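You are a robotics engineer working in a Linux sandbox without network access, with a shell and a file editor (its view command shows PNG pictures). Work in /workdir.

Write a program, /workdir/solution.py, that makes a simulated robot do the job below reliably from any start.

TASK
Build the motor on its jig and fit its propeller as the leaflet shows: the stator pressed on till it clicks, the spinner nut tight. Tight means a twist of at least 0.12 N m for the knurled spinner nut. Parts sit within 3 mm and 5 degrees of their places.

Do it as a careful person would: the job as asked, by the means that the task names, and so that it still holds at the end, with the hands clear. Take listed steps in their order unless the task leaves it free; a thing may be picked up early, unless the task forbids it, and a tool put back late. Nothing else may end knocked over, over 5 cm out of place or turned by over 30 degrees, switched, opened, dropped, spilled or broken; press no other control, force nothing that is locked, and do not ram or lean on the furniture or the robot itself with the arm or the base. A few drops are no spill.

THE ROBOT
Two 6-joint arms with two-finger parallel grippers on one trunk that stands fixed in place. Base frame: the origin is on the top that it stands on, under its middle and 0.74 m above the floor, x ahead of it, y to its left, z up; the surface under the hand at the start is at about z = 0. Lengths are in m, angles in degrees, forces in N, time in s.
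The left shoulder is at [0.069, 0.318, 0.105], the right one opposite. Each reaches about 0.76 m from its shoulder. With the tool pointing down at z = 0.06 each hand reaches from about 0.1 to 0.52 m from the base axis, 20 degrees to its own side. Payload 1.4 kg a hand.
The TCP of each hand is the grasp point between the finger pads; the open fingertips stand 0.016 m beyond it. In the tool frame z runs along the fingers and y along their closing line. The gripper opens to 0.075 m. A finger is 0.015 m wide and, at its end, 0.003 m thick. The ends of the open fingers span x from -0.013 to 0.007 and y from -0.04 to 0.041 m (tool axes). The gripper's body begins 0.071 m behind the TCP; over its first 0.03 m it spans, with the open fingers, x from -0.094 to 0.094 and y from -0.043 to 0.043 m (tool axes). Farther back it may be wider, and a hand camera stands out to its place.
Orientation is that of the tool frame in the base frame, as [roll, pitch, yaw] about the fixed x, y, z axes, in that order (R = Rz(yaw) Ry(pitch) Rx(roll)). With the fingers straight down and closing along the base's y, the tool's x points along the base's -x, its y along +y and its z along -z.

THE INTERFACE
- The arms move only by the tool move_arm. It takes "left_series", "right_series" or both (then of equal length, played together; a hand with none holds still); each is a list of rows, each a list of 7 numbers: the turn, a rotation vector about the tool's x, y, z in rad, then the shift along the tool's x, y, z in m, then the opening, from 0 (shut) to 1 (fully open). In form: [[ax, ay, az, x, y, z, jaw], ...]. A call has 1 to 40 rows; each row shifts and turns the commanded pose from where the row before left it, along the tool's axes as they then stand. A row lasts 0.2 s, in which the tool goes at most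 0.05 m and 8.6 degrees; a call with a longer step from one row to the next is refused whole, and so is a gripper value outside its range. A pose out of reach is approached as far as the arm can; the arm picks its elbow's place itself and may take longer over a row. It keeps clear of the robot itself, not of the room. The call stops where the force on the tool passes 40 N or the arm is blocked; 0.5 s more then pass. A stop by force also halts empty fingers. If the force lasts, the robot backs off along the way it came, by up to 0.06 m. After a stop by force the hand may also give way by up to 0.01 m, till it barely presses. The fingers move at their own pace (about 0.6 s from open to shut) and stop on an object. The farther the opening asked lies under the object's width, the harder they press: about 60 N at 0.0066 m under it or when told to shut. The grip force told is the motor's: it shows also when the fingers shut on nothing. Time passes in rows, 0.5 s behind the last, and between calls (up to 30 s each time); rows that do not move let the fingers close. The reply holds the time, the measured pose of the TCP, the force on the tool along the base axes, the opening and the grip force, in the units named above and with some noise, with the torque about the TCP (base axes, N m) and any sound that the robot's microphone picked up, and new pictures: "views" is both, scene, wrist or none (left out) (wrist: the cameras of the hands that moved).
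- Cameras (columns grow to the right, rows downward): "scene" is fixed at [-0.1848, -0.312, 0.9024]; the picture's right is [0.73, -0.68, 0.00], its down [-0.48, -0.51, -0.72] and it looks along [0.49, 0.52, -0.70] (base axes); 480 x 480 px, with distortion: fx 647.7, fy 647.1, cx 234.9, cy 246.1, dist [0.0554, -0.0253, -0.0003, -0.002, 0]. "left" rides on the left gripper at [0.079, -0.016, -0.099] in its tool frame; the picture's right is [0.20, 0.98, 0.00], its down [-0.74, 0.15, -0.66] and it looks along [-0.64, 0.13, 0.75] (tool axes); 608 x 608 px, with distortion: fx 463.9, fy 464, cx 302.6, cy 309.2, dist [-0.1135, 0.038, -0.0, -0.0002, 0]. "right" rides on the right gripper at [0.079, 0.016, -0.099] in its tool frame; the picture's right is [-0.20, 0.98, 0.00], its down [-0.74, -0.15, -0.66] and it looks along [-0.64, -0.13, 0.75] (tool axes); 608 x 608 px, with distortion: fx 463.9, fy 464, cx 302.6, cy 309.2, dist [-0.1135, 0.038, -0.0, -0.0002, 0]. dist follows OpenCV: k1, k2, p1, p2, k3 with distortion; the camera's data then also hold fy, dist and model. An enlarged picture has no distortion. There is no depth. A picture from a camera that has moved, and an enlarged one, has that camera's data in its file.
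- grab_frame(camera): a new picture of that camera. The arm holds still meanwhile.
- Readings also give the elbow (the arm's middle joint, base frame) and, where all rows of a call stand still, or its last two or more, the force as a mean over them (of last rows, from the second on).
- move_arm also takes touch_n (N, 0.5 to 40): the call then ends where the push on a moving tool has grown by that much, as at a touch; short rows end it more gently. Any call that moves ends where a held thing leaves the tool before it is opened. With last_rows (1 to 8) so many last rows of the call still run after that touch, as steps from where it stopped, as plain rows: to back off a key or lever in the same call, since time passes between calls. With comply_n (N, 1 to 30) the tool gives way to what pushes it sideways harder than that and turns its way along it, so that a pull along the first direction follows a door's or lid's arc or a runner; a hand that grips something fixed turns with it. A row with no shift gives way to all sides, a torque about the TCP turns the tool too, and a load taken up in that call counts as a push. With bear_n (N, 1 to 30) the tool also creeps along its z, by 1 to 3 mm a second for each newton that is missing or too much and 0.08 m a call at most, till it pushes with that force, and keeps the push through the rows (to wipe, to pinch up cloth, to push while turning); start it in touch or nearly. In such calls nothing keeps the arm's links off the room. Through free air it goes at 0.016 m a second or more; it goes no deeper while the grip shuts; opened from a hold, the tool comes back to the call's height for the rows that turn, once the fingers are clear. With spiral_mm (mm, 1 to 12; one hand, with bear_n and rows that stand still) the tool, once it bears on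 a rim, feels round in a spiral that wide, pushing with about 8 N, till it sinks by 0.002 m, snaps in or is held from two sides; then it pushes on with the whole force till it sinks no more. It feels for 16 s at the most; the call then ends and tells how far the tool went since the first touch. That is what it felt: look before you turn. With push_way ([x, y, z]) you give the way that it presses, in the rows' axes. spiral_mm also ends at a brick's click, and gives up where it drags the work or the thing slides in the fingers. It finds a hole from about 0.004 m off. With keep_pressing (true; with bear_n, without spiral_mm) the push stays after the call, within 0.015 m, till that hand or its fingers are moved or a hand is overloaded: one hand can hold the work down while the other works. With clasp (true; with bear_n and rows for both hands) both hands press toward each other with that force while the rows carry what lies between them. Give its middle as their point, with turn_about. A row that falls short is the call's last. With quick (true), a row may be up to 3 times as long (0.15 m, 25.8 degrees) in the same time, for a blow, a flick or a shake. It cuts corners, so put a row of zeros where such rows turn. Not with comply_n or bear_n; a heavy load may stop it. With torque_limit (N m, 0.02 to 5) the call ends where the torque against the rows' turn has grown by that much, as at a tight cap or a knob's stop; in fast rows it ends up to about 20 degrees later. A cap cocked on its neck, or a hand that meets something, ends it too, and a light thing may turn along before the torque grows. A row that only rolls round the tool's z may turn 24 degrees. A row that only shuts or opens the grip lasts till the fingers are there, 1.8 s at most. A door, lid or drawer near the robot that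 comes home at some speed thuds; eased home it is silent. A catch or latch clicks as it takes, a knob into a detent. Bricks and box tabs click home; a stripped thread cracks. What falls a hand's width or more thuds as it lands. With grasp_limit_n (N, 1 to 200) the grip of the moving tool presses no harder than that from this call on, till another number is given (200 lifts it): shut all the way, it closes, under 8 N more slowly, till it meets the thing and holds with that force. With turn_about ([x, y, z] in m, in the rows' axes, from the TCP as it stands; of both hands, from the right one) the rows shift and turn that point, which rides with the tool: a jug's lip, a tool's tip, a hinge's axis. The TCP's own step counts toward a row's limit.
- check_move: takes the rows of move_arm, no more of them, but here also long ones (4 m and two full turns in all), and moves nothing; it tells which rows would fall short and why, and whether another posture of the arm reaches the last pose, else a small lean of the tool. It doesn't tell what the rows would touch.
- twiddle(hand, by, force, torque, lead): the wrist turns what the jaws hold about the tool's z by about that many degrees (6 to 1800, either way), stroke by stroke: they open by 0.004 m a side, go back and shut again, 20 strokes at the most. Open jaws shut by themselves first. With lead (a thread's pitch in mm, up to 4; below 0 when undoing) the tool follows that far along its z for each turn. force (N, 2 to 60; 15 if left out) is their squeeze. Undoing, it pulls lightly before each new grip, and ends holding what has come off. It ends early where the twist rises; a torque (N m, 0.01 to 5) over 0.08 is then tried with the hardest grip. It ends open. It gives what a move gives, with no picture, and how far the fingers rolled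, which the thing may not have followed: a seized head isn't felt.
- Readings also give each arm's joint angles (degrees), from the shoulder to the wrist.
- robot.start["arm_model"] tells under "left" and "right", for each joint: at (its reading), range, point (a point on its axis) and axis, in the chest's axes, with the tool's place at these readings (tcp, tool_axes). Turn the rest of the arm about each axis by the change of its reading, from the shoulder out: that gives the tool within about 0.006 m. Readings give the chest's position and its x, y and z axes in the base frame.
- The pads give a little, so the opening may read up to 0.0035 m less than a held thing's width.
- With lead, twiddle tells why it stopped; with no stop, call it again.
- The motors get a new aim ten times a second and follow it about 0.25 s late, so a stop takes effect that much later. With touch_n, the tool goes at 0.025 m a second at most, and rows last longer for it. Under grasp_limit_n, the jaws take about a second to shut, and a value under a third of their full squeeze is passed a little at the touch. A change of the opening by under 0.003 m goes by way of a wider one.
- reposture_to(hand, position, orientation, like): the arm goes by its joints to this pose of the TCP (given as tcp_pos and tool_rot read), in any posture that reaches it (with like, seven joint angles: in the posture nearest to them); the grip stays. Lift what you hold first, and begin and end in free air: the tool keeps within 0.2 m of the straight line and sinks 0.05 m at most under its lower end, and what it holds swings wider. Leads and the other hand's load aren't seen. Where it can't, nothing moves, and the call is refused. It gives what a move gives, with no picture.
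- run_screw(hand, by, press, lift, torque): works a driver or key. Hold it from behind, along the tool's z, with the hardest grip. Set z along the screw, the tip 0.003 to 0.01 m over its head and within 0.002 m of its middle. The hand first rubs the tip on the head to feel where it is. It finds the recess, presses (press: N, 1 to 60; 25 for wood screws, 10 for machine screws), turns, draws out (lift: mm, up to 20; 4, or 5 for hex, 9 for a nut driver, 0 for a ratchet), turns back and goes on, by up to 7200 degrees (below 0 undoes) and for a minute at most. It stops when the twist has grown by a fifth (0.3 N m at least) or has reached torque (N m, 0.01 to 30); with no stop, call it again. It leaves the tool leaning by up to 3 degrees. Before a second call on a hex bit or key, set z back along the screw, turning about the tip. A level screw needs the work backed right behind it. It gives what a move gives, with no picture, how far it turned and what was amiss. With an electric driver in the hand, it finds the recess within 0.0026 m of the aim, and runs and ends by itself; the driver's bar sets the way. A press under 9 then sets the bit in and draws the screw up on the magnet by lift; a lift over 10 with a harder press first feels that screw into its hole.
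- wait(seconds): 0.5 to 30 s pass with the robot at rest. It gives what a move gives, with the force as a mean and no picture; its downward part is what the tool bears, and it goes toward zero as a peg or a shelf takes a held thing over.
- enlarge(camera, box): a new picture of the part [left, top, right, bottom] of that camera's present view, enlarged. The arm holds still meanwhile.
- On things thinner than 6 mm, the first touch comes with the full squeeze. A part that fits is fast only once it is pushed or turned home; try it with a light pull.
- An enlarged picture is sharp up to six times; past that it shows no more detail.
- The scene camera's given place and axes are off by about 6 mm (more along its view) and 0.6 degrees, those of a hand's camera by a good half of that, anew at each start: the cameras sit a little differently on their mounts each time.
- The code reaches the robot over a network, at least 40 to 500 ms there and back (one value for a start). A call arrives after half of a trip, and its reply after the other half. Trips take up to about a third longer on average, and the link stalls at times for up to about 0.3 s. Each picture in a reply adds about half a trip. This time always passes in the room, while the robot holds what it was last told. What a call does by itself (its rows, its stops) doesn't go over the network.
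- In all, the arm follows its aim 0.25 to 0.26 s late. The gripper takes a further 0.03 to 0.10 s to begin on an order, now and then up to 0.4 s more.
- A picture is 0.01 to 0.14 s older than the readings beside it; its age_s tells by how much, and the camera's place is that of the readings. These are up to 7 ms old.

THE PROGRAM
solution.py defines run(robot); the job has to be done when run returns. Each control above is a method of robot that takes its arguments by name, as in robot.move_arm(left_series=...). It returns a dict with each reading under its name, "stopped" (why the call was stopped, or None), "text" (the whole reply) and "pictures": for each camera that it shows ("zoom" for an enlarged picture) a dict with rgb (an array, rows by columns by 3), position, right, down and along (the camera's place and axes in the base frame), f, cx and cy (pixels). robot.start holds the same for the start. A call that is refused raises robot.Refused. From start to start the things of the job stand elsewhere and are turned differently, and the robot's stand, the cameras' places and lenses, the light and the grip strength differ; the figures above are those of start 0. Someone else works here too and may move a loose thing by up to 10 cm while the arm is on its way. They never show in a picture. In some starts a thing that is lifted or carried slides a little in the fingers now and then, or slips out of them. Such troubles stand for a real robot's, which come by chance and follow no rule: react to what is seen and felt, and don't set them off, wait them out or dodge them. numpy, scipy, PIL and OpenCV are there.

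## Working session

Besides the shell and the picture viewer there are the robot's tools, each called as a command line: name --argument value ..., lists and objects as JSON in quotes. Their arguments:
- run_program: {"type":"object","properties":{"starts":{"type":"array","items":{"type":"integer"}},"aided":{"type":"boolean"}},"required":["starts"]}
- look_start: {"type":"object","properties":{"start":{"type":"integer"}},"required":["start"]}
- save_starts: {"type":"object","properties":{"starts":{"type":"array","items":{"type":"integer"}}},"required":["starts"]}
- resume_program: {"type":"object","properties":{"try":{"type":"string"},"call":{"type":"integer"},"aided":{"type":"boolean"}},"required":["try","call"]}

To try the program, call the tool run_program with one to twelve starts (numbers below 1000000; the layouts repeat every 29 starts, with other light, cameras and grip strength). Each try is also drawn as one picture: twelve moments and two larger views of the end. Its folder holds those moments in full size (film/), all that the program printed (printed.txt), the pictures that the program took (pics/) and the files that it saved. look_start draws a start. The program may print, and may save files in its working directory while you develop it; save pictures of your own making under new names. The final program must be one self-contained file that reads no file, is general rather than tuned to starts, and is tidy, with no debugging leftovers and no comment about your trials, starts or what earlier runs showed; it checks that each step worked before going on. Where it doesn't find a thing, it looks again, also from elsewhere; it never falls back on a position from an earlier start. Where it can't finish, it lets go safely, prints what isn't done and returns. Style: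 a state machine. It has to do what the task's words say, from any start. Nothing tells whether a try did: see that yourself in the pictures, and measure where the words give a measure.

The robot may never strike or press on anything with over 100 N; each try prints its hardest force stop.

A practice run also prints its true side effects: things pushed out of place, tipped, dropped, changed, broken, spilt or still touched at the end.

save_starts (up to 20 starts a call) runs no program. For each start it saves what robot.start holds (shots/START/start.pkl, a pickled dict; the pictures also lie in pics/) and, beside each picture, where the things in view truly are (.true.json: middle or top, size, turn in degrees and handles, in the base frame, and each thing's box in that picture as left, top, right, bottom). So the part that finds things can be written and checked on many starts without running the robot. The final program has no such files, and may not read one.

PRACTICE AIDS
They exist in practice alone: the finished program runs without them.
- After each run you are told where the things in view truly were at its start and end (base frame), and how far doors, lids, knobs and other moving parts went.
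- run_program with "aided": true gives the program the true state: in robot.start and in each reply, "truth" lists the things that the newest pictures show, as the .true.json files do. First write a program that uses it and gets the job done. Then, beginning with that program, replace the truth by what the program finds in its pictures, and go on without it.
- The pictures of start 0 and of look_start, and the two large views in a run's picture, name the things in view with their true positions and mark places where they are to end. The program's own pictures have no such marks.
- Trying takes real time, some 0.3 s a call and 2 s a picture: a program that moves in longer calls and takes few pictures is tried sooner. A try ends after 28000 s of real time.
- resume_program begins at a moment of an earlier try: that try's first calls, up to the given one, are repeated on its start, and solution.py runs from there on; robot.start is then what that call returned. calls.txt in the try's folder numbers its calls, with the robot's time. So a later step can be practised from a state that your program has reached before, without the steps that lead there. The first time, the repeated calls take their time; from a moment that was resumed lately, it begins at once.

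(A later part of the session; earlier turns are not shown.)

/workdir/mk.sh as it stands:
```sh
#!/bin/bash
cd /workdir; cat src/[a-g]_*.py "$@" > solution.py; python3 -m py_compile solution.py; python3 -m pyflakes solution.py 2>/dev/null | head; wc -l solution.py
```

```bash
cd /workdir; cat src/g_job.py
```

```text
# ---------------------------------------------------------------- the job

TIGHTENING_TORQUE, LEAST_TORQUE, BRACING_FORCE = 0.2, 0.16, 16.0
RUNNING_DOWN = 1550 * DEG
MOST_SETBACKS, MOST_VIEWS = 10, 30


class State(Enum):
    WAKE = auto()      # raise the hands and calibrate their cameras
    SCOUT = auto()     # find the jig and the leaflet
    GAUGE = auto()     # calibrate the arms on the jig
    SURVEY = auto()    # find all the parts
    FIND = auto()      # search until the next part has been sighted
    INSPECT = auto()   # look at it closely and choose a grasp
    UNCOVER = auto()   # push aside a blade that stands over it
    GRASP = auto()
    RELAY = auto()     # set it down where the building arm can take it well
    FIT = auto()       # put it on the motor
    CHECK = auto()     # see that it is home
    SCREW = auto()     # one stroke of running the nut down
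    BRACE = auto()     # hold the rotor with the other hand
    TIGHTEN = auto()   # one stroke of the nut against the held rotor
    ALIGN = auto()     # set the propeller as the leaflet shows it
    RECOVER = auto()   # free the hands after a setback
    FINISH = auto()
    DONE = auto()


class Job:
    """The state machine. Each state is the method of that name, and gives the next state."""

    def __init__(self, robot):
        self.link = Link(robot)
        self.arms = [Arm(self.link, side) for side in ('left', 'right')]
        self.plan = Planner(self.arms)
        self.builder, self.helper = self.arms
        self.carrier, self.seen, self.axes, self.direct, self.offered = None, None, None, False, False
        self.pictures, self.focus, self.views, self.relays = [], None, 0, 0
        self.setbacks, self.resume, self.given_up, self.last_resorts = 0, None, False, 0
        self.blade_way, self.turned, self.way_out, self.stroke, self.strokes = None, 0.0, None, None, []
        self.clicked, self.tight, self.aligned = False, False, False

    def run(self):
        state = State.WAKE
        while state is not State.DONE:
            try:
                state = getattr(self, state.name.lower())()
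            except Exception as trouble:
                state = self.setback(state, trouble)

    @property
    def bench(self):
        return self.plan.bench

    @property
    def step(self):
        """The part that is next, and its height when it is home."""
        return STEPS[min(len(self.plan.motor), len(STEPS) - 1)]

    # -- looking

    def go(self, arm, goal):
        self.plan.park(self.plan.other(arm))
        self.plan.travel(arm, goal)

    def go_and_face(self, arm, point, distance, turn=0.0):
        self.go(arm, cheapest([self.plan.viewpoint(arm, point, distance, turn)], 'place to look from'))

    def look_about(self, arm, kinds):
        view = arm.look()
        self.bench.digest(view, arm.screens(), kinds)
        self.pictures.append((arm, arm.read_pose(), view))
        view.maps.clear()
        jig = self.plan.jig if self.plan.jig is not None else getattr(self.bench.best(JIG), 'frame', None)
        if jig is not None:
            self.bench.find_leaflet(jig[:3, 3])
        if self.plan.motor:
            self.bench.forget(self.plan.jig[:3, 3], 0.02)

    def look_further(self, focus, radius, kinds):
        arm, tool = self.plan.next_view(focus, radius)
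        arm.opening = FULL_OPENING
        self.go(arm, tool)
        self.look_about(arm, kinds)
        self.views += 1

    def wanted(self):
        return [kind for kind in PARTS if any(kind is part for part, _ in STEPS[len(self.plan.motor):])]

    def match(self, view, kind, guess, spread, screens, tilt=0.03):
        """The pose of a thing within spread of the guess, and how clearly it is there."""
        shape = kind.shape
        slack = (0.006, 0.006, min(spread, 0.012), tilt, tilt, 0.05 if shape.symmetry else 0.001)
        best = locate(view, shape, [guess], spread, slack, screens)
        if best[1] < kind.clear + 0.25 and shape.symmetry:
            guesses = [guess @ upright(0, 0, 0, turn) for turn in wrap(shape.turns, shape.symmetry * DEG)]
            best = max(best, locate(view, shape, guesses, spread, slack, screens), key=lambda found: found[1])
        if best[1] < kind.clear + 0.25 and kind in RINGS:
            middle, flat = carry(guess, (0, 0, kind.height / 2)), upright(*guess[:3, 3])
            for tilted in (16 * DEG, 32 * DEG):
                guesses = [swung(flat, middle, level_way(way * DEG) * tilted) for way in range(0, 360, 30)]
                found = locate(view, shape, guesses, spread, (*slack[:3], 0.2, 0.2, 0.001), screens)
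                best = max(best, found, key=lambda found: found[1])
        return best[:2]

    def sight(self, arm, kind, guess, spread, screens=(), tilt=0.03):
        """Measure a thing from an enlarged picture, looking wider if it is not clear at once."""
        for reach in (spread, max(2.5 * spread, 0.012)):
            view = arm.look_at(carry(guess, (0, 0, kind.height / 2)), np.hypot(kind.radius, kind.height / 2) + reach + 0.002)
            frame, support = self.match(view, kind, guess, reach, [*arm.screens(), *screens], tilt)
            if support > kind.clear:
                return frame
        raise Trouble(f'the {kind.name} is not to be seen where it should be')

    def sight_blades(self, arm, guess, screens=()):
        """The propeller's pose, from a picture that takes in its blades."""
        view, shape = arm.look(), PROPELLER.outline
        guesses = [guess @ upright(0, 0, 0, turn) for turn in wrap(shape.turns, np.pi)]
        frame, support, _ = locate(view, shape, guesses, 0.005, (0.004, 0.004, 0.002, 0.03, 0.03, 0.05), [*arm.screens(), *screens])
        if support < 0.25:
            raise Trouble("the propeller's blades are not to be seen")
        return frame

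    def motor_screens(self, without=None):
        """What the jig and the parts on it hide."""
        parts = [(kind.cover, self.plan.jig @ frame) for kind, frame in self.plan.motor if kind is not without]
        return parts if without is FOOT else parts + [(JIG.cover, self.plan.jig)]

    def sight_motor(self, arm, spread, screens=()):
        """Measure the jig; gives its frame, moved over to the stud if the bell is on."""
        plan, parts = self.plan, dict(self.plan.motor)
        try:
            plan.jig = self.sight(arm, SEAT if parts else JIG, plan.jig, spread, [*self.motor_screens(FOOT), *screens], 0.02)
        except Trouble:
            if BELL not in parts:
                raise
            bell = self.sight(arm, BELL, plan.jig @ parts[BELL], spread, [*self.motor_screens(BELL), *screens])
            plan.jig = shifted(plan.jig, bell[:3, 3] - (plan.jig @ parts[BELL])[:3, 3])
        if BELL not in parts:
            return plan.jig
        guess = plan.jig @ parts[BELL]
        view = arm.look_at(carry(guess, (0, 0, 0.03)), 0.042)
        bell, support = self.match(view, BELL, guess, 0.002, [*arm.screens(), *self.motor_screens(BELL), *screens])
        if support < BELL.clear:
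            return plan.jig
        self.remember(BELL, bell)
        return pose(carry(bell, (0, 0, BELL.height)) - plan.jig[:3, 2] * NUT.mouth, plan.jig[:3, :3])

    def remember(self, kind, frame):
        self.plan.motor = [(part, inverse(self.plan.jig) @ frame if part is kind else old) for part, old in self.plan.motor]

    def sight_held(self, arm, screens=()):
        """Measure the held part, which may have slid or swung between the fingers."""
        if not arm.grips(arm.held):
            raise Trouble(f'the {arm.held.name} is no longer between the fingers')
        kind, frame, screens = arm.held, arm.tool @ arm.hold, [*arm.screens(), *screens]
        for spread in (0.002, 0.008):
            view = arm.look_at(carry(frame, (0, 0, kind.height / 2)), np.hypot(kind.radius, kind.height / 2) + spread + 0.002)
            found, support = self.match(view, kind, frame, spread, screens)
            if support > kind.clear:
                break
            if support > 0.6 * kind.clear and np.linalg.norm(found[:3, 3] - frame[:3, 3]) < 0.002:
                return frame
        else:
            pivot, hinge = carry(arm.tool, (0, 0, 0.012)), arm.tool[:3, 1]
            swings = [swung(frame, pivot, hinge * angle * DEG) for angle in (-50, -36, -23, -11, 11, 23, 36, 50)]
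            found, support = max((self.match(view, kind, guess, 0.005, screens, 0.12) for guess in swings), key=lambda fit: fit[1])
            if support < kind.clear:
                raise Trouble(f'the {kind.name} is not to be seen between the fingers')
        arm.hold = inverse(arm.tool) @ found
        return found

    def compare(self, spread=0.003):
        """The frame of the motor's axis, and the held part's pose in it."""
        arm = self.builder
        part = self.sight_held(arm, self.motor_screens())
        axis = self.sight_motor(arm, spread, [(arm.held.cover, part)])
        return axis, inverse(axis) @ part

    # -- getting to know the bench

    def wake(self):
        scene = View(self.link.robot.start['pictures']['scene'])
        self.bench.digest(scene, [], [JIG], farthest=1.5)
        self.pictures = [(None, None, scene)]
        self.focus = self.bench.best(JIG).place if self.bench.best(JIG) else scene.on_plane(scene.centre, 0.0)
        for arm in self.arms:
            polar = to_polar(arm.base, arm.tool)
            high = arm.raised(polar[0], roll=polar[5])
            if arm.tool[2, 3] < 0.2:
                arm.move(from_polar(arm.base, polar + (0, -0.03, 0.05, -10 * DEG, 0, 0)), high)
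            arm.move(high)
        for arm in self.arms:
            self.plan.park(arm)
            for turn in (-25, -45, 0):
                if arm.calibrate_camera():
                    break
                self.go(arm, arm.raised(turn * DEG * arm.outward, 20 * DEG))
            else:
                raise Trouble(f'the {arm.side} camera does not show its fingertips clearly')
        self.bench.searched[:] = 0
        return State.SCOUT

    def scout(self):
        jig = self.bench.best(JIG)
        if jig and self.views >= 2 and (self.bench.leaflet or self.views >= 10):
            self.plan.jig = jig.frame
            self.builder, self.helper = sorted(self.arms, key=lambda arm: apart(arm.base, jig.place))
            return State.GAUGE
        if self.views >= 24:
            self.views = 0
            raise Trouble('the jig is not to be found')
        self.look_further(jig.place + (0.12, 0, 0) if jig else self.focus, 0.25, [JIG])
        return State.SCOUT

    def gauge(self):
        plan, looks = self.plan, []
        for arm, distance, turn in ((self.helper, 0.34, 80), (self.helper, 0.34, -80), (self.builder, 0.34, 80),
                                    (self.builder, 0.3, -80), (self.builder, 0.2, 0)):
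            turn += (0, 40, -40)[self.setbacks % 3]
            self.go_and_face(arm, carry(plan.jig, (0, 0, 0.02)), distance, turn * DEG)
            self.bench.sightings = []
            self.look_about(arm, [JIG])
            if self.bench.best(JIG):
                seen = self.sight(arm, JIG, self.bench.best(JIG).frame, 0.005, tilt=0.08)
                looks.append((arm, arm.read_pose(), inverse(arm.tool) @ seen))
                plan.jig = calibrate_arms(self.arms, looks, seen)
        if len(looks) < 4 or not self.bench.best(JIG):
            self.resume, self.views = State.SCOUT, 0
            raise Trouble('the jig is not to be seen from all sides')
        plan.jig = self.builder.tool @ looks[-1][2]
        leaflet, plan.bench = self.bench.leaflet, Bench(doubt=0.003)
        self.bench.leaflet = leaflet
        for arm, read, view in self.pictures:
            if arm:
                view.frame = arm.corrected(read) @ arm.mount
            self.bench.digest(view, [(gripper(round(FULL_OPENING / MM)), arm.corrected(read))] if arm else [], PARTS if arm else [])
        self.bench.find_leaflet(plan.jig[:3, 3])
        self.focus, self.views, self.setbacks = plan.jig[:3, 3], 0, 0
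        return State.SURVEY

    def survey(self):
        sure = [seen.kind for seen in self.bench.sightings if seen.merit > 0.5]
        if all(kind in sure for kind in PARTS) or self.views >= 12:
            self.views = 0
            return State.FIND
        self.look_further(self.focus, 0.35, PARTS)
        return State.SURVEY

    # -- fetching a part

    def find(self):
        kind, _ = self.step
        if self.views >= MOST_VIEWS:
            self.given_up = True
            raise Trouble(f'the {kind.name} is not to be found')
        self.seen = self.bench.best(kind)
        if self.seen and self.seen.merit > 0.48 - 0.025 * self.views:
            return State.INSPECT
        if self.views % 10 == 9:
            self.bench.mistakes, self.plan.visited = [], []
            self.bench.search_anew(self.focus)
            if self.offered:
                self.views += 1
                return State.CHECK
        self.bench.doubt = 0.003 if self.views < 6 else 0.02
        self.look_further(self.focus, 0.15 + 0.02 * self.views, self.wanted() if self.views < 6 else [kind])
        return State.FIND

    def choose_grasp(self, kind, frame, arms):
        """Straight to the jig if the building arm can; else the best grasp of any, to set the part down first."""
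        options = []
        if self.builder in arms and tilt_of(frame) < 12 * DEG:
            options.append((*self.plan.grasp(self.builder, kind, frame, True), self.builder, True))
        for arm in arms:
            cost, axes = self.plan.grasp(arm, kind, frame, False)
            options.append((cost + 2 + 3 * self.relays, axes, arm, False))
        self.axes, self.carrier, self.direct = cheapest(options, f'way to grasp the {kind.name}')

    def inspect(self):
        kind, expected = self.seen.kind, self.seen
        self.focus, turn = expected.place, (0, 60, -60)[(self.setbacks + len(self.bench.mistakes)) % 3] * DEG
        try:
            self.choose_grasp(kind, expected.frame, self.arms)
        except Trouble:
            self.carrier = min(self.arms, key=lambda arm: apart(arm.base, expected.place))
        options = []
        for arm in self.arms:
            arm.opening = FULL_OPENING
            cost, tool = self.plan.viewpoint(arm, expected.place + UP * kind.height / 2, 0.3 if kind is PROPELLER else 0.23, turn)
            options.append((cost + 4 * (arm is not self.carrier), arm, tool))
        try:
            arm, tool = cheapest(options, f'place to look at the {kind.name} from')
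        except Trouble:
            return self.discard(expected)
        self.go(arm, tool)
        self.bench.sightings = [seen for seen in self.bench.sightings if seen is not expected]
        self.look_about(arm, self.wanted())
        near = [seen.frame for seen in self.bench.sightings if seen.kind is kind and apart(seen.place, expected.place) < 0.035]
        try:
            frame = self.sight(arm, kind, near[0] if near else expected.frame, 0.01, self.motor_screens())
            if kind is PROPELLER:
< truncated lines 305-517 >
...     axis, _ = self.compare()
            arm.push(goal(0.004, 0.007)[:3, 3] - arm.tool[:3, 3], stride=0.001)
            for _ in range(3):
                if arm.tool[2, 3] > goal(0.005, 0.007)[2, 3]:
                    arm.push(UP * (goal(0.004, 0.007)[2, 3] - arm.tool[2, 3]))
            axis, _ = self.compare()
            arm.push(goal(0, 0.003)[:3, 3] - arm.tool[:3, 3], -0.010 * low - 0.003 * UP, stride=0.001)
            middle = (arm.aim @ arm.hold)[:3, 3]
            arm.follow((shifted(swung(arm.aim, middle, -hinge * tilt), 0.002 * (low - UP)), 0.0006))
            axis, part = self.compare()
            if STATOR.mouth - part[2, 3] > STATOR.catch and np.hypot(*part[:2, 3]) < 0.002:
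                arm.follow((pose((*arm.tool[:2, 3], arm.aim[2, 3]), arm.aim[:3, :3]), 0.002))
                return
            arm.relax()
            arm.push(UP * 0.014, stride=0.003)
        raise Trouble('the stator does not slip on')

    def push_home(self, rest):
        """Push the part down till it is home; the stator must also click."""
        arm, kind = self.builder, self.builder.held
        self.link.heard.discard('snap')
        left = (inverse(self.plan.jig) @ arm.tool @ arm.hold)[2, 3] - rest
        for force in (9, 14, 20, 26) if kind is STATOR else (4, 7, 10, 14):
            arm.push(-UP * (left + force * MM - (arm.tool[2, 3] - arm.aim[2, 3])))
            left = self.compare()[1][2, 3] - rest
            self.clicked |= kind is STATOR and 'snap' in self.link.heard
            if left < kind.blur and (kind is not STATOR or self.clicked):
                return
            arm.push(*(0.003 * level_way(way * DEG) for way in (0, 120, 180, 240, 300, 0, 60, 180)), stride=0.002)
        raise Trouble(f'the {kind.name} does not go home')

    def start_thread(self):
        """Give the nut its first turn, and try it with a light pull."""
        arm = self.builder
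        lean = -np.arcsin(arm.tool[2, 0])
        _, last = self.plan.stroke(arm, lean, self.plan.obstacles(arm, spare=self.plan.jig[:3, 3]))
        angle = np.clip((facing(arm.tool) - last + 0.5) % (2 * np.pi) - 0.5, 30 * DEG, 200 * DEG)
        self.twist_nut((arm.tool @ arm.hold)[:3, 3], angle)
        pressed = self.compare()[1]
        arm.push(UP * 0.008)
        pulled = self.compare()[1]
        if pulled[2, 3] > pressed[2, 3] + 0.0025 or np.hypot(*pulled[:2, 3]) > 0.0025:
            arm.push(UP * 0.006)
            self.resume = State.FIT
            raise Trouble('the nut has not caught the thread')
        arm.push(-UP * 0.008)
        self.turned = angle

    def in_place(self, part):
        """Whether the step's part is home at that pose on the motor; the nut only has to stand on its thread."""
        kind, rest = self.step
        high = part[2, 3] - (kind.mouth if kind is NUT else rest)
        return high < kind.blur + 0.001 and np.hypot(*part[:2, 3]) < 0.003 and tilt_of(part) < 6 * DEG

    def check(self):
        arm, (kind, rest) = self.builder, self.step
        arm.opening = FULL_OPENING
        for turn in ((0, 70), (-35, 35), (-70, 0))[self.setbacks % 3]:
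            self.go_and_face(arm, carry(self.plan.jig, (0, 0, rest)), 0.2, turn * DEG)
            axis = self.sight_motor(arm, 0.005)
            view = arm.look_at(carry(axis, (0, 0, (rest + kind.mouth + kind.height) / 2)), kind.radius + 0.018)
            screens, start = [*arm.screens(), *self.motor_screens()], axis
            if kind is PROPELLER:
                start = axis @ upright(0, 0, 0, heading(inverse(axis) @ self.sight_blades(arm, shifted(axis, UP * rest))))
            fits = [self.match(view, kind, start @ upright(0, 0, height), 0.002, screens)
                    for height in np.arange(rest, kind.mouth + 0.003, 0.005)]
            frame, support = max(fits, key=lambda found: found[1] + 0.15 * self.in_place(inverse(axis) @ found[0]))
            if support > 0.8 * kind.clear:
                break
        else:
            self.bench.search_anew(axis[:3, 3])
            self.resume = State.FIND
            raise Trouble(f'the {kind.name} is not to be seen on the motor')
        if not self.in_place(inverse(axis) @ frame):
            self.seen, self.resume = Sighting(kind, frame, 1.0), State.GRASP
            self.choose_grasp(kind, frame, [arm])
            raise Trouble(f'the {kind.name} does not sit in its place')
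        self.plan.motor.append((kind, inverse(self.plan.jig) @ frame))
        self.bench.sightings = [seen for seen in self.bench.sightings if seen.kind in self.wanted()]
        self.bench.mistakes, self.pictures, self.offered = [], [], False
        self.plan.visited, self.plan.grasps_tried, self.plan.shyness = [], [], 0.0
        self.focus, self.views, self.setbacks, self.relays = axis[:3, 3], 0, 0, 0
        return State.SCREW if kind is NUT else State.FIND

    # -- the nut

    def twist_nut(self, middle, angle, pace=7 * DEG, press=0.008, **options):
        """Turn the gripped nut clockwise, pressing lightly; gives whether the torque limit ended the turn."""
        arm = self.builder
        start = shifted(arm.tool, -UP * press)
        arm.follow((start, 0.003))
        turns = np.linspace(0, -angle, int(abs(angle) / pace) + 2)[1:]
        stopped = arm.follow(*((swung(start, middle, UP * turn), 0.02) for turn in turns), **options)
        arm.relax()
        return stopped

    def turn_nut(self, stroke, angle=np.inf, torque=TIGHTENING_TORQUE, **options):
        """Grip the nut, turn it clockwise by up to that angle, and let go; gives how far it went and whether it was stopped."""
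        arm, screens, (lean, first, last) = self.builder, self.motor_screens(NUT), stroke
        angle = min(angle, first - last)
        first = (first + last + angle) / 2
        axes, frame = fingers_down(first, lean), self.plan.jig @ dict(self.plan.motor)[NUT]
        arm.opening = NUT.width + 0.014
        if np.linalg.norm(arm.tool[:3, 3] - carry(frame, (0, 0, 0.022))) < 0.015:
            azimuth = arm.azimuth(frame[:3, 3])
            now = first + wrap(facing(arm.tool) - azimuth) - wrap(first - azimuth)
            yaws = np.linspace(now, first, int(abs(first - now) / (7 * DEG)) + 2)
            arm.move(*(tipped(carry(frame, (0, 0, NUT.tips + 0.003)), fingers_down(yaw, lean)) for yaw in yaws))
        else:
            frame = self.come_over(arm, NUT, frame, axes, screens)
        frame = self.close_on(arm, NUT, frame, axes, screens)
        self.remember(NUT, frame)
        before, middle = facing(arm.tool), frame[:3, 3] - arm.tool[:3, 1] * (inverse(arm.tool) @ frame)[1, 3]
        stopped = self.twist_nut(middle, angle, torque_limit=torque, **options)
        arm.set_jaws(NUT.width + 0.014)
        return wrap(before - facing(arm.tool) - angle / 2) + angle / 2, stopped

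    def screw(self):
        """Pressing keeps the rotor from turning along until the nut is down."""
        if self.turned >= RUNNING_DOWN:
            return State.BRACE
        self.plan.park(self.helper)
        angle, stopped = self.turn_nut(self.plan.free_stroke(self.builder), RUNNING_DOWN - self.turned + 30 * DEG, press=0.011)
        self.turned += angle
        return State.BRACE if stopped else State.SCREW

    def look_down(self):
        """Measure the motor from above; gives the propeller's turn on the jig."""
        arm, plan = self.builder, self.plan
        arm.move(plan.aloft(arm, arm.tool, 0.125), stride=0.02)
        arm.opening = FULL_OPENING
        self.go_and_face(arm, carry(plan.jig, (0, 0, 0.08)), 0.22, (0, 60, -60)[self.setbacks % 3] * DEG)
        axis = self.sight_motor(arm, 0.005)
        if NUT in dict(plan.motor):
            guess = axis @ upright(0, 0, dict(plan.motor)[NUT][2, 3])
            self.remember(NUT, self.sight(arm, NUT, guess, 0.004, self.motor_screens(NUT)))
        frame = self.sight_blades(arm, axis @ upright(0, 0, dict(STEPS)[PROPELLER]), self.motor_screens(PROPELLER))
        self.remember(PROPELLER, frame)
        return heading(inverse(plan.jig) @ frame)

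    def set_blades(self, goal, tolerance):
        """The nut, once it is down, turns the rotor and the propeller along; it is only ever turned clockwise."""
        for _ in range(6):
            miss = (self.look_down() - goal + tolerance) % np.pi - tolerance
            if miss < tolerance:
                return
            self.turn_nut(self.plan.free_stroke(self.builder), miss, pace=(5 if miss > 30 * DEG else 2) * DEG, press=0.004)
        raise Trouble('the propeller does not turn along with the nut')

    def brace(self):
        """Press the open fingertips of the other hand on the bell's side, between the blades."""
        arm, plan = self.helper, self.plan
        arm.opening = WEDGE_OPENING
        yaw, self.stroke = plan.bracing(arm, self.builder)
        self.set_blades(yaw - heading(plan.jig), 15 * DEG)
        jig, motor = plan.jig, plan.motor
        try:
            self.go_and_face(arm, carry(jig, (0, 0, 0.04)), 0.22, (0, 40, -40)[self.setbacks % 3] * DEG)
            self.sight_motor(arm, 0.012)
            start, near, touch = (plan.wedge(yaw, away) for away in (0.045, 0.007, 0.0))
        finally:
            plan.jig, plan.motor = jig, motor
        plan.travel(arm, plan.aloft(arm, start, CRUISE - 0.02))
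        arm.settle(start, 0.008)
        self.way_out, self.strokes = start, []
        plan.braces_tried.append(yaw)
        arm.settle(near, 0.006)
        self.press_on_bell(touch, level_way(yaw))
        return State.TIGHTEN

    def press_on_bell(self, touch, way):
        """Build up the push in steps; it bends the soft wrist down, so the hand is aimed up to match."""
        arm, idle = self.helper, np.array(self.helper.reading('contact_force'))
        arm.push(way * 0.008, stride=0.003)
        for _ in range(12):
            miss = carry(arm.tool, (0, 0, FINGERTIP)) - carry(touch, (0, 0, FINGERTIP))
            if abs(miss @ way) > 0.015 or np.linalg.norm(miss) > 0.025:
                break
            if (idle - arm.reading('contact_force')) @ way > BRACING_FORCE + min(self.setbacks, 4):
                return
            steep = np.arcsin(touch[2, 2]) - np.arcsin(arm.tool[2, 2])
            aim = swung(arm.aim, carry(arm.aim, (0, 0, FINGERTIP)), np.cross(way, UP) * np.clip(DEG + 0.5 * steep, 0, 3 * DEG))
            arm.follow((shifted(aim, way * 0.006 + UP * np.clip(0.004 - miss[2], -0.002, 0.008)), 0.003))
        raise Trouble('the fingertips do not rest on the bell')

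    def release_brace(self):
        if self.way_out is not None:
            arm, back, self.way_out = self.helper, self.way_out, None
            with suppress(Trouble):  # the robot ends a move when something leaves the fingers
                arm.follow((back, 0.008))
            arm.move(back, self.plan.aloft(arm, back, CRUISE), stride=0.01)

    def tighten(self):
        """The nut is tight when it stops the hand twice running, and hardly moves the second time."""
        before = self.helper.tool[:3, 3]
        torque = TIGHTENING_TORQUE if self.setbacks < 4 else LEAST_TORQUE
        angle, stopped = self.turn_nut(self.stroke, torque=torque, pace=2.5 * DEG)
        self.strokes.append(stopped)
        if np.linalg.norm(self.helper.tool[:3, 3] - before) > 0.02:
            raise Trouble('the hand has slipped on the bell')
        if self.strokes[-2:] == [True, True] and angle < 10 * DEG:
            self.tight = True
            return State.ALIGN
        if self.strokes.count(False) > 4 or self.strokes.count(True) > 5:
            raise Trouble('the nut does not come tight')
        return State.TIGHTEN

    def align(self):
        self.release_brace()
        self.plan.park(self.helper)
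        self.set_blades(self.blade_way, 3 * DEG)
        self.aligned = True
        if dict(self.plan.motor)[NUT][2, 3] > dict(STEPS)[NUT] + 0.0025:
            self.tight, self.aligned, self.resume = False, False, State.BRACE
            raise Trouble('the nut has stopped before it is down')
        return State.FINISH

    # -- setbacks and the end

    def setback(self, state, trouble):
        print(f'{state.name}: {trouble}')
        self.setbacks += 1
        if isinstance(trouble, Blocked):
            self.plan.shyness += 0.012
        if state is State.FINISH:
            self.last_resorts += 1
            return State.FINISH if self.last_resorts < 4 else self.report()
        if self.resume is None and state is State.GRASP and apart(self.seen.place, self.plan.jig[:3, 3]) < 0.02:
            self.resume = State.CHECK
        if self.resume is None:
            self.resume = {State.INSPECT: State.FIND, State.GRASP: State.FIND, State.RELAY: State.FIND,
                           State.FIT: State.CHECK, State.TIGHTEN: State.BRACE}.get(state, state)
        return State.FINISH if self.given_up or self.setbacks > MOST_SETBACKS else State.RECOVER

    def on_motor(self, arm):
        """Whether the held part is so far on that lifting it might take the motor apart."""
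        part = inverse(self.plan.jig) @ arm.tool @ arm.hold
        return np.hypot(*part[:2, 3]) < 0.004 and part[2, 3] < arm.held.mouth + (0.0035 if arm.held is NUT else -arm.held.catch)

    def back_off(self, arm):
        """Rise clear of the work; gives whether the hand still has a part."""
        if arm.held and arm.grips(arm.held) and not self.on_motor(arm):
            arm.relax()
            arm.move(self.plan.aloft(arm, arm.tool, arm.lowest(arm.tool) + 0.03), stride=0.004)
            return True
        if arm.held:
            self.focus = arm.tool[:3, 3]
            self.bench.search_anew(self.focus)
        if not arm.parked:
            self.let_go(arm, 0.03)
        return False

    def recover(self):
        """A part still in the hand is set down and taken anew."""
        self.release_brace()
        laden = [arm for arm in self.arms if self.back_off(arm)]
        state, self.resume = self.resume, None
        if laden:
            self.carrier = laden[0]
            return State.FIT if state is State.FIT else State.RELAY
        return State.CHECK if state is State.FIT else state

    def finish(self):
        """Leave both hands empty and clear; a part that cannot be carried off is set down where it is."""
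        self.release_brace()
        for arm in self.arms:
            if self.last_resorts == 0 and self.back_off(arm):
                self.set_down(arm)
            elif arm.held:
                arm.touch_down()
                self.let_go(arm, 0.03)
        for arm in self.arms:
            self.plan.park(arm)
        return self.report()

    def report(self):
        undone = [f'fit the {kind.name}' for kind, _ in STEPS[len(self.plan.motor):]]
        undone += [] if self.tight else ['tighten the nut']
        undone += [] if self.aligned else ['set the propeller square']
        print('Not done: ' + ', '.join(undone) if undone else 'The motor is built and its nut is tight.')
        return State.DONE


def run(robot):
    Job(robot).run()
```

```bash
cd /workdir; ./mk.sh xg.py; cat xg.py | head -120
```

```text
2441 solution.py


# ================================================================ development wrappers
import pickle, time, os, traceback
np.set_printoptions(precision=2, suppress=True, linewidth=200)
_out=open('out.txt','w'); _n=[0]; J=[None]
def now(): return J[0].link.state['t'] if J[0] else 0
def say(*a): print(f'{now():6.1f}',*a,file=_out,flush=True)
def mm(v): return np.round(np.asarray(v)*1e3,1)
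def ax(F): return np.round(F[:2,2]/DEG,1)
def snap(tag,view,items=(),screens=(),**extra):
    _n[0]+=1; im=np.clip(view.rgb*1.3,0,255).astype(np.uint8)
    for k,(shape,frame) in enumerate(items):
        for p in Trace(view,shape,frame,screens).pixels: cv2.circle(im,tuple(int(round(c*16)) for c in p),14,[(255,0,255),(0,255,0)][k%2],-1,cv2.LINE_AA,4)
    cv2.putText(im,f'{_n[0]} {tag}',(5,18),0,0.6,(255,255,255),2)
    cv2.imwrite(f's{_n[0]:03d}.jpg',im[...,::-1]); return _n[0]
def wrap_method(cls,name,after=None,before=None):
    f=getattr(cls,name)
    def g(self,*a,**k):
        if before: before(self,*a,**k)
        r=f(self,*a,**k)
        if after: after(self,r,*a,**k)
        return r
    setattr(cls,name,g)
for s_ in State:
    if s_ is not State.DONE: wrap_method(Job,s_.name.lower(),before=lambda self,s_=s_:say('==',s_.name,self.step[0].name))
wrap_method(Job,'setback',before=lambda self,state,t:say('!! TROUBLE',state.name,t,'' if isinstance(t,Trouble) else traceback.format_exc()))
def _match(self,r,view,kind,guess,spread,screens,tilt=0):
    n=snap(f'{kind.name} {r[1]:.2f}',view,[(kind.shape,r[0])],screens)
    say(f'   #{n}',kind.name,mm(r[0][:3,3]),'tilt',ax(r[0]),'yaw',round(heading(r[0])/DEG,1),'sup',round(r[1],2),'moved',mm(r[0][:3,3]-guess[:3,3]))
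    if r[1]<kind.clear+.1: pickle.dump(dict(rgb=view.rgb,focal=view.focal,centre=view.centre,dist=view.dist,frame=view.frame,guess=guess,found=r[0],kind=kind.name,tools=[(a.tool,a.reading('grip_width')) for a in self.arms],jig=self.plan.jig,motor=[(k.name,f) for k,f in self.plan.motor]),open(f's{n:03d}.pkl','wb'))
wrap_method(Job,'match',_match)
def _cmp(self,r,*a):
    arm=self.builder; D=r[1]; say('REL',arm.held.name,mm(D[:3,3]),ax(D),'yaw',round(wrap(heading(D),np.pi/2)/DEG,1),'hold',mm(arm.hold[:3,3]),ax(arm.hold),'lag',mm(arm.tool[:3,3]-arm.aim[:3,3]),'F',arm.reading('contact_force'))
wrap_method(Job,'compare',_cmp)
def _about(self,r,arm,kinds):
    v=self.pictures[-1][2]; n=snap('about',v,[(s.kind.outline,s.frame) for s in self.bench.sightings],arm.screens())
    say(f'   #{n} about',arm.side,np.round(arm.reading('joint angles')),'leaflet',bool(self.bench.leaflet),' '.join(f"{s.kind.name.split()[-1][:4]}{np.round(s.place[:2]*1e3).astype(int)}{s.merit:.2f}" for s in self.bench.sightings if s.merit>.35))
wrap_method(Job,'look_about',_about)
def _blades(self,r,arm,guess,screens=()):
    say('   blades',mm(r[:3,3]),ax(r),round(heading(r)/DEG,1))
wrap_method(Job,'sight_blades',_blades)
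wrap_method(Job,'choose_grasp',lambda self,r,kind,frame,arms:say('   grasp by',self.carrier.side,'direct',self.direct,'roll',round(wrap(facing(self.axes)-self.carrier.azimuth(frame[:3,3]))/DEG),'lean',round(-np.arcsin(self.axes[2,0])/DEG),'strip',self.bench.strip_way(frame[:3,3]) if kind in RINGS else ''))
wrap_method(Job,'close_on',lambda self,r,arm,kind,*a:say('   closed',mm((inverse(arm.tool)@r)[:3,3]),'w',mm(arm.reading('grip_width')),arm.reading('finger_force')))
wrap_method(Job,'turn_nut',lambda self,r,*a,**k:say('   nut turned',round(r[0]/DEG,1),r[1],'total',round(self.turned/DEG)))
wrap_method(Planner,'viewpoint',lambda self,r,arm,*a:r[0]>4 and say('   viewpoint cost',arm.side,round(r[0],1)))
def _wedge(self,*a):
    h=self.helper; tips=carry(inverse(self.plan.jig),carry(h.tool,(0,0,FINGERTIP)))
    say('   wedge tips',mm(tips),'r',mm(np.hypot(*tips[:2])),'dip',round(-np.arcsin(h.tool[2,2])/DEG,1),'roll',round(np.arcsin(h.tool[2,1])/DEG,1),'low',mm(h.lowest(h.tool)),'w',mm(h.reading('grip_width')),'F',h.reading('contact_force'),'T',h.reading('wrist_torque'),'stroke',np.round(np.array(self.stroke or 0)/DEG))
wrap_method(Job,'tighten',_wedge,_wedge)
def _pressed(self,r,*a):
    _wedge(self); v=self.helper.look(); snap('wedge',v)
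    v=View(self.link.call('grab_frame',camera='scene')['pictures']['scene']); c=np.clip(v.project(carry(self.plan.jig,(0,0,.05))),45,435)
    snap('scene',View(self.link.call('enlarge',camera='scene',box=[int(e) for e in (*(c-45),*(c+45))])['pictures']['zoom']))
wrap_method(Job,'press_on_bell',_pressed,_wedge)
wrap_method(Arm,'follow',lambda self,r,*a,**k:J[0].way_out is not None and self is J[0].helper and _wedge(J[0]))
wrap_method(Job,'gauge',lambda self,r:say('   offsets',*[np.r_[a.offsets[0]/DEG,a.offsets[1:3]/MM,a.offsets[3:]/DEG] for a in self.arms],mm(self.plan.jig[:3,3]),ax(self.plan.jig)))
def _route(self,r,arm,goal):
    ends=[arm.tool,*r,goal]; P=[p for a,b in zip(ends,ends[1:]) for p in arm.way(a,b,.03)]; O=self.obstacles(arm)
    say('   route',arm.side,len(r),'stops to',mm(goal[:3,3]),'crowd',round(max(self.crowding(arm,p,O) for p in P),2),'slack',round(min(arm.slack(p) for p in P),1))
wrap_method(Planner,'route',_route)
def _call(self,r,control,**k):
    if control=='move_arm':
        t=' | '.join(l for l in r['text'].split('\n') if not l.startswith(('left_','right_','chest','t:')) and 'joints allow' not in l)[:400]
        side='left' if 'left_series' in k else 'right'; F=np.array(r[side+'_contact_force'])
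        if t.strip() or r['stopped'] or len(k)>1 or np.linalg.norm(F)>16: say('   reply',side,t,'F',F,'T',r[side+'_wrist_torque'],'roll',r[side+'_joint angles'][-1])
wrap_method(Link,'call',_call)
def run(robot):
    J[0]=job=Job(robot)
    try: job.run()
    except Exception: say(traceback.format_exc()); print(traceback.format_exc())
    say('END cpu',round(time.process_time()))
PROBE=0
def truth(self):
    T={t['name'].split()[-1]:t for t in [t for c in ('scene',self.builder.side) for t in self.link.call('grab_frame',camera=c).get('truth',[])]}
    g=lambda k:(T[k].get('yaw'),T[k].get('centre')[2]) if k in T else None
    return f"nut {g('nut')} bell {g('bell')} washer {g('washer')} prop {g('propeller')}"
def _tighten(self):
    global TIGHTENING_TORQUE
    say('   TRUTH',truth(self)); _wedge(self); keep=TIGHTENING_TORQUE
    for lim in (0.06,0.1,0.15,0.2,0.26,0.33,0.42,0.55)[:PROBE]:
        TIGHTENING_TORQUE=lim
        for k in range(30 if lim<.07 else 2):
            a,st=self.turn_nut(self.stroke,torque=lim,pace=2.5*DEG)
            say('   PROBE',lim,round(a/DEG,1),st,truth(self),self.link.heard); _wedge(self)
            if st and (a<12*DEG or lim>.07): break
        if 'crack' in self.link.heard or not st: break
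        if lim==0.2:
            for ul in (0.05,0.1,0.15,0.2):
                arm=self.builder; arm.set_jaws(0); b=facing(arm.tool); fr=self.plan.jig@dict(self.plan.motor)[NUT]
                s2=self.twist_nut(fr[:3,3]-arm.tool[:3,1]*(inverse(arm.tool)@fr)[1,3],-10*DEG,pace=1*DEG,torque_limit=ul)
                say('   PROBE UNDO',ul,s2,round(wrap(facing(arm.tool)-b)/DEG,1),truth(self))
                if not s2: break
            arm.set_jaws(0.036)
    self.tight=True; TIGHTENING_TORQUE=keep
    return State.ALIGN
if PROBE:
    Job.tighten=_tighten
    wrap_method(Job,'screw',lambda self,r:say('   TRUTH',truth(self)))
```

run_program --starts '[58,66,42,43,45,46]'

```text
start 58: the program ran to its end; ended at 1643 s after 1113 calls; force stops 0; side effects: none; picture: runs/032_start58/film.png
truly, at the start (base frame, m): motor foot middle [0.279, 0.699, 0.014], turned 156.0 degrees; ball bearing middle [0.368, 0.613, 0.017], turned -90.0 degrees; ball bearing middle [0.368, 0.509, 0.017], turned -90.0 degrees; brass spacer middle [0.368, 0.561, 0.018], turned -90.0 degrees; rotor bell middle [0.292, 0.454, 0.027], turned -116.0 degrees; black propeller middle [0.388, 0.03, 0.019], turned -90.0 degrees; red washer middle [0.368, 0.457, 0.017], turned -90.0 degrees; copper wound stator middle [0.218, 0.225, 0.007], turned -7.0 degrees; knurled spinner nut middle [0.467, 0.105, 0.013], turned 108.0 degrees; sticky notes middle [0.658, -0.17, 0.005], turned -78.0 degrees; ear defenders middle [0.618, 0.78, 0.041], turned -70.0 degrees
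truly, at the end (base frame, m): motor foot middle [0.328, 0.3, 0.049], turned 180.0 degrees; rotor bell middle [0.328, 0.301, 0.064], turned -128.0 degrees; black propeller middle [0.328, 0.301, 0.077], turned -89.0 degrees; red washer middle [0.328, 0.3, 0.084], turned 74.0 degrees; copper wound stator middle [0.328, 0.3, 0.053], turned 18.0 degrees; knurled spinner nut middle [0.328, 0.301, 0.1], turned -76.0 degrees; leaflet middle [0.614, 0.332, 0.133], turned -96.0 degrees
TIGHTEN: the nut does not come tight
TIGHTEN: the spinner nut is not to be seen where it should be
TIGHTEN: the nut does not come tight
TIGHTEN: the nut does not come tight
The motor is built and its nut is tight.

start 66: the program ran to its end; ended at 2462 s after 1777 calls; force stops 0; side effects: none; picture: runs/032_start66/film.png
truly, at the start (base frame, m): motor foot middle [0.211, 0.111, 0.014], turned 101.0 degrees; ball bearing middle [0.368, 0.163, 0.017], turned -90.0 degrees; ball bearing middle [0.365, 0.075, 0.008], turned -92.0 degrees; brass spacer middle [0.368, 0.111, 0.018], turned -90.0 degrees; rotor bell middle [0.447, -0.086, 0.027], turned -133.0 degrees; black propeller middle [0.388, -0.42, 0.019], turned -90.0 degrees; red washer middle [0.368, 0.007, 0.017], turned -90.0 degrees; copper wound stator middle [0.165, -0.215, 0.007], turned -2.0 degrees; knurled spinner nut middle [0.173, -0.515, 0.013], turned 77.0 degrees; ear defenders middle [0.618, 0.33, 0.041], turned -70.0 degrees; leaflet middle [0.635, -0.195, 0.133], turned -81.0 degrees; sticky notes middle [0.658, -0.62, 0.005], turned -78.0 degrees
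truly, at the end (base frame, m): motor foot middle [0.298, -0.272, 0.028], turned 117.0 degrees; rotor bell middle [0.284, -0.277, 0.027], turned 88.0 degrees; black propeller middle [0.272, -0.282, 0.025], turned -71.0 degrees; red washer middle [0.264, -0.284, 0.024], turned 121.0 degrees; knurled spinner nut middle [0.25, -0.289, 0.024], turned -56.0 degrees; ear defenders middle [0.618, 0.33, 0.041], turned -70.0 degrees; leaflet middle [0.635, -0.195, 0.133], turned -81.0 degrees
GRASP: the bearing is not to be seen where it should be
BRACE: the left arm was stopped: stopped in row 4 (left hand): the held thing left the tool; the commanded pose is now the measured one
TIGHTEN: the nut does not come tight
TIGHTEN: the nut does not come tight
TIGHTEN: the nut does not come tight
TIGHTEN: the nut does not come tight
TIGHTEN: the nut does not come tight
TIGHTEN: the fingers did not close on the spinner nut
TIGHTEN: the nut does not come tight
TIGHTEN: the nut does not come tight
BRACE: the left arm was stopped: stopped in row 3 (left hand): the held thing left the tool; the commanded pose is now the measured one
BRACE: the spinner nut is not to be seen where it should be
Not done: tighten the nut, set the propeller square

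start 42: the program ran to its end; ended at 2514 s after 1962 calls; force stops 0; side effects: none; picture: runs/032_start42/film.png
truly, at the start (base frame, m): motor foot middle [0.417, 0.4, 0.014], turned 135.0 degrees; ball bearing middle [0.588, 0.279, 0.017], turned -135.0 degrees; ball bearing middle [0.514, 0.206, 0.017], turned -135.0 degrees; brass spacer middle [0.551, 0.243, 0.018], turned -135.0 degrees; rotor bell middle [0.392, 0.171, 0.027], turned -44.0 degrees; black propeller middle [0.19, -0.147, 0.019], turned -135.0 degrees; red washer middle [0.477, 0.169, 0.017], turned -135.0 degrees; copper wound stator middle [0.323, 0.223, 0.007], turned 34.0 degrees; knurled spinner nut middle [0.1, 0.07, 0.013], turned 116.0 degrees; leaflet middle [0.432, -0.164, 0.133], turned -122.0 degrees; sticky notes middle [0.239, -0.479, 0.005], turned -123.0 degrees
truly, at the end (base frame, m): motor foot middle [0.338, 0.087, 0.049], turned 45.0 degrees; rotor bell middle [0.339, 0.087, 0.064], turned 118.0 degrees; black propeller middle [0.339, 0.087, 0.077], turned -39.0 degrees; red washer middle [0.339, 0.087, 0.084], turned -28.0 degrees; copper wound stator middle [0.338, 0.087, 0.053], turned 32.0 degrees; knurled spinner nut middle [0.339, 0.087, 0.1], turned -10.0 degrees; sticky notes middle [0.239, -0.479, 0.005], turned -123.0 degrees; leaflet middle [0.432, -0.164, 0.133], turned -122.0 degrees
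GRASP: the motor foot is not to be seen where it should be
GRASP: the fingers did not close on the bearing
GRASP: the fingers did not close on the bearing
GRASP: the fingers did not close on the bearing
TIGHTEN: the nut does not come tight
TIGHTEN: the left arm was stopped: stopped in row 7 (right hand): the held thing left the tool; the commanded pose is now the measured one
TIGHTEN: the nut does not come tight
TIGHTEN: the nut does not come tight
TIGHTEN: the nut does not come tight
TIGHTEN: the nut does not come tight
TIGHTEN: the nut does not come tight
TIGHTEN: the nut does not come tight
TIGHTEN: the nut does not come tight
TIGHTEN: the nut does not come tight
BRACE: the right arm was stopped: stopped in row 4 (right hand): the held thing left the tool; the commanded pose is now the measured one
Not done: tighten the nut, set the propeller square

start 43: the program ran to its end; ended at 1400 s after 892 calls; force stops 1, the hardest at 51 N; side effects: none; picture: runs/032_start43/film.png
truly, at the start (base frame, m): motor foot middle [0.247, 0.181, 0.014], turned 178.0 degrees; ball bearing middle [0.37, 0.25, 0.012], turned -89.0 degrees; ball bearing middle [0.368, 0.159, 0.017], turned -90.0 degrees; brass spacer middle [0.368, 0.211, 0.018], turned -90.0 degrees; rotor bell middle [0.188, -0.051, 0.027], turned -176.0 degrees; black propeller middle [0.388, -0.32, 0.019], turned -90.0 degrees; red washer middle [0.368, 0.107, 0.017], turned -90.0 degrees; copper wound stator middle [0.42, -0.133, 0.007], turned -81.0 degrees; knurled spinner nut middle [0.339, -0.201, 0.013], turned 162.0 degrees; ear defenders middle [0.618, 0.43, 0.041], turned -70.0 degrees; leaflet middle [0.564, -0.116, 0.133], turned -90.0 degrees
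truly, at the end (base frame, m): motor foot middle [0.328, -0.05, 0.049], turned 0.0 degrees; ball bearing middle [0.327, -0.051, 0.06], turned 159.0 degrees; ball bearing middle [0.328, -0.05, 0.046], turned -104.0 degrees; brass spacer middle [0.328, -0.051, 0.053], turned -120.0 degrees; rotor bell middle [0.341, -0.466, 0.027], turned 153.0 degrees; black propeller middle [0.34, -0.463, 0.039], turned -62.0 degrees; copper wound stator middle [0.328, -0.05, 0.053], turned -41.0 degrees; ear defenders middle [0.618, 0.43, 0.041], turned -70.0 degrees; leaflet middle [0.564, -0.116, 0.133], turned -90.0 degrees
FIT: the nut has not caught the thread
FIT: the spinner nut does not slip on
RELAY: the right arm was stopped: stopped in row 3 (right hand): the force on the tool passed its limit at 51 N (the readings are from after the stop); the commanded pose is now the measured one
CHECK: the spinner nut is not to be seen on the motor
CHECK: the spinner nut is not to be seen on the motor
CHECK: the spinner nut is not to be seen on the motor
FIND: the spinner nut is not to be found
Not done: fit the spinner nut, tighten the nut, set the propeller square

start 45: the program ran to its end; ended at 1135 s after 940 calls; force stops 0; side effects: none; picture: runs/032_start45/film.png
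truly, at the start (base frame, m): motor foot middle [0.175, -0.054, 0.014], turned 170.0 degrees; ball bearing middle [0.368, 0.263, 0.017], turned -90.0 degrees; ball bearing middle [0.368, 0.159, 0.017], turned -90.0 degrees; brass spacer middle [0.368, 0.211, 0.018], turned -82.0 degrees; rotor bell middle [0.456, -0.242, 0.027], turned -165.0 degrees; black propeller middle [0.388, -0.32, 0.019], turned -90.0 degrees; red washer middle [0.368, 0.107, 0.017], turned -90.0 degrees; copper wound stator middle [0.188, 0.302, 0.007], turned 61.0 degrees; knurled spinner nut middle [0.23, -0.15, 0.013], turned 155.0 degrees; ear defenders middle [0.618, 0.43, 0.041], turned -70.0 degrees; leaflet middle [0.618, 0.06, 0.133], turned -76.0 degrees; sticky notes middle [0.658, -0.52, 0.005], turned -78.0 degrees
truly, at the end (base frame, m): motor foot middle [0.357, -0.071, 0.053], turned 119.0 degrees; rotor bell middle [0.358, -0.075, 0.067], turned 102.0 degrees; black propeller middle [0.358, -0.078, 0.08], turned -118.0 degrees; red washer middle [0.358, -0.08, 0.087], turned 123.0 degrees; copper wound stator middle [0.358, -0.071, 0.057], turned -28.0 degrees; knurled spinner nut middle [0.358, -0.084, 0.103], turned -40.0 degrees; ear defenders middle [0.618, 0.43, 0.041], turned -70.0 degrees
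GRASP: the spinner nut is not to be seen where it should be
TIGHTEN: the right arm was stopped: stopped in row 5 (left hand): the held thing left the tool; the commanded pose is now the measured one
BRACE: the spinner nut is not to be seen where it should be
BRACE: the spinner nut is not to be seen where it should be
BRACE: the spinner nut is not to be seen where it should be
BRACE: the spinner nut is not to be seen where it should be
BRACE: the spinner nut is not to be seen where it should be
BRACE: the spinner nut is not to be seen where it should be
BRACE: the spinner nut is not to be seen where it should be
BRACE: the spinner nut is not to be seen where it should be
BRACE: the spinner nut is not to be seen where it should be
BRACE: the spinner nut is not to be seen where it should be
Not done: tighten the nut, set the propeller square

start 46: the program ran to its end; ended at 2840 s after 2122 calls; force stops 0; side effects: none; picture: runs/032_start46/film.png
truly, at the start (base frame, m): motor foot middle [0.201, 0.159, 0.014], turned 77.0 degrees; ball bearing middle [0.368, 0.363, 0.017], turned -90.0 degrees; ball bearing middle [0.368, 0.259, 0.017], turned -90.0 degrees; brass spacer middle [0.368, 0.311, 0.018], turned -90.0 degrees; rotor bell middle [0.138, -0.012, 0.027], turned -131.0 degrees; black propeller middle [0.388, -0.22, 0.019], turned -90.0 degrees; red washer middle [0.371, 0.221, 0.012], turned -84.0 degrees; copper wound stator middle [0.278, -0.046, 0.007], turned 24.0 degrees; knurled spinner nut middle [0.232, -0.291, 0.013], turned -18.0 degrees; ear defenders middle [0.618, 0.53, 0.041], turned -70.0 degrees; sticky notes middle [0.658, -0.42, 0.005], turned -78.0 degrees; leaflet middle [0.578, 0.017, 0.133], turned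 -98.0 degrees
truly, at the end (base frame, m): motor foot middle [0.328, 0.05, 0.049], turned 90.0 degrees; rotor bell middle [0.328, 0.051, 0.064], turned -115.0 degrees; black propeller middle [0.329, 0.051, 0.077], turned 136.0 degrees; red washer middle [0.328, 0.051, 0.084], turned -67.0 degrees; copper wound stator middle [0.328, 0.05, 0.053], turned 38.0 degrees; knurled spinner nut middle [0.328, 0.051, 0.1], turned 148.0 degrees; ear defenders middle [0.618, 0.53, 0.041], turned -70.0 degrees
RELAY: the right arm was stopped: stopped in row 1 (right hand): the held thing left the tool; the commanded pose is now the measured one
TIGHTEN: the nut does not come tight
TIGHTEN: the nut does not come tight
TIGHTEN: the left arm was stopped: stopped in row 4 (left hand): the held thing left the tool; the commanded pose is now the measured one
TIGHTEN: the nut does not come tight
TIGHTEN: the nut does not come tight
TIGHTEN: the nut does not come tight
TIGHTEN: the nut does not come tight
TIGHTEN: the nut does not come tight
TIGHTEN: the fingers did not close on the spinner nut
TIGHTEN: the nut does not come tight
TIGHTEN: the nut does not come tight
Not done: tighten the nut, set the propeller square
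```

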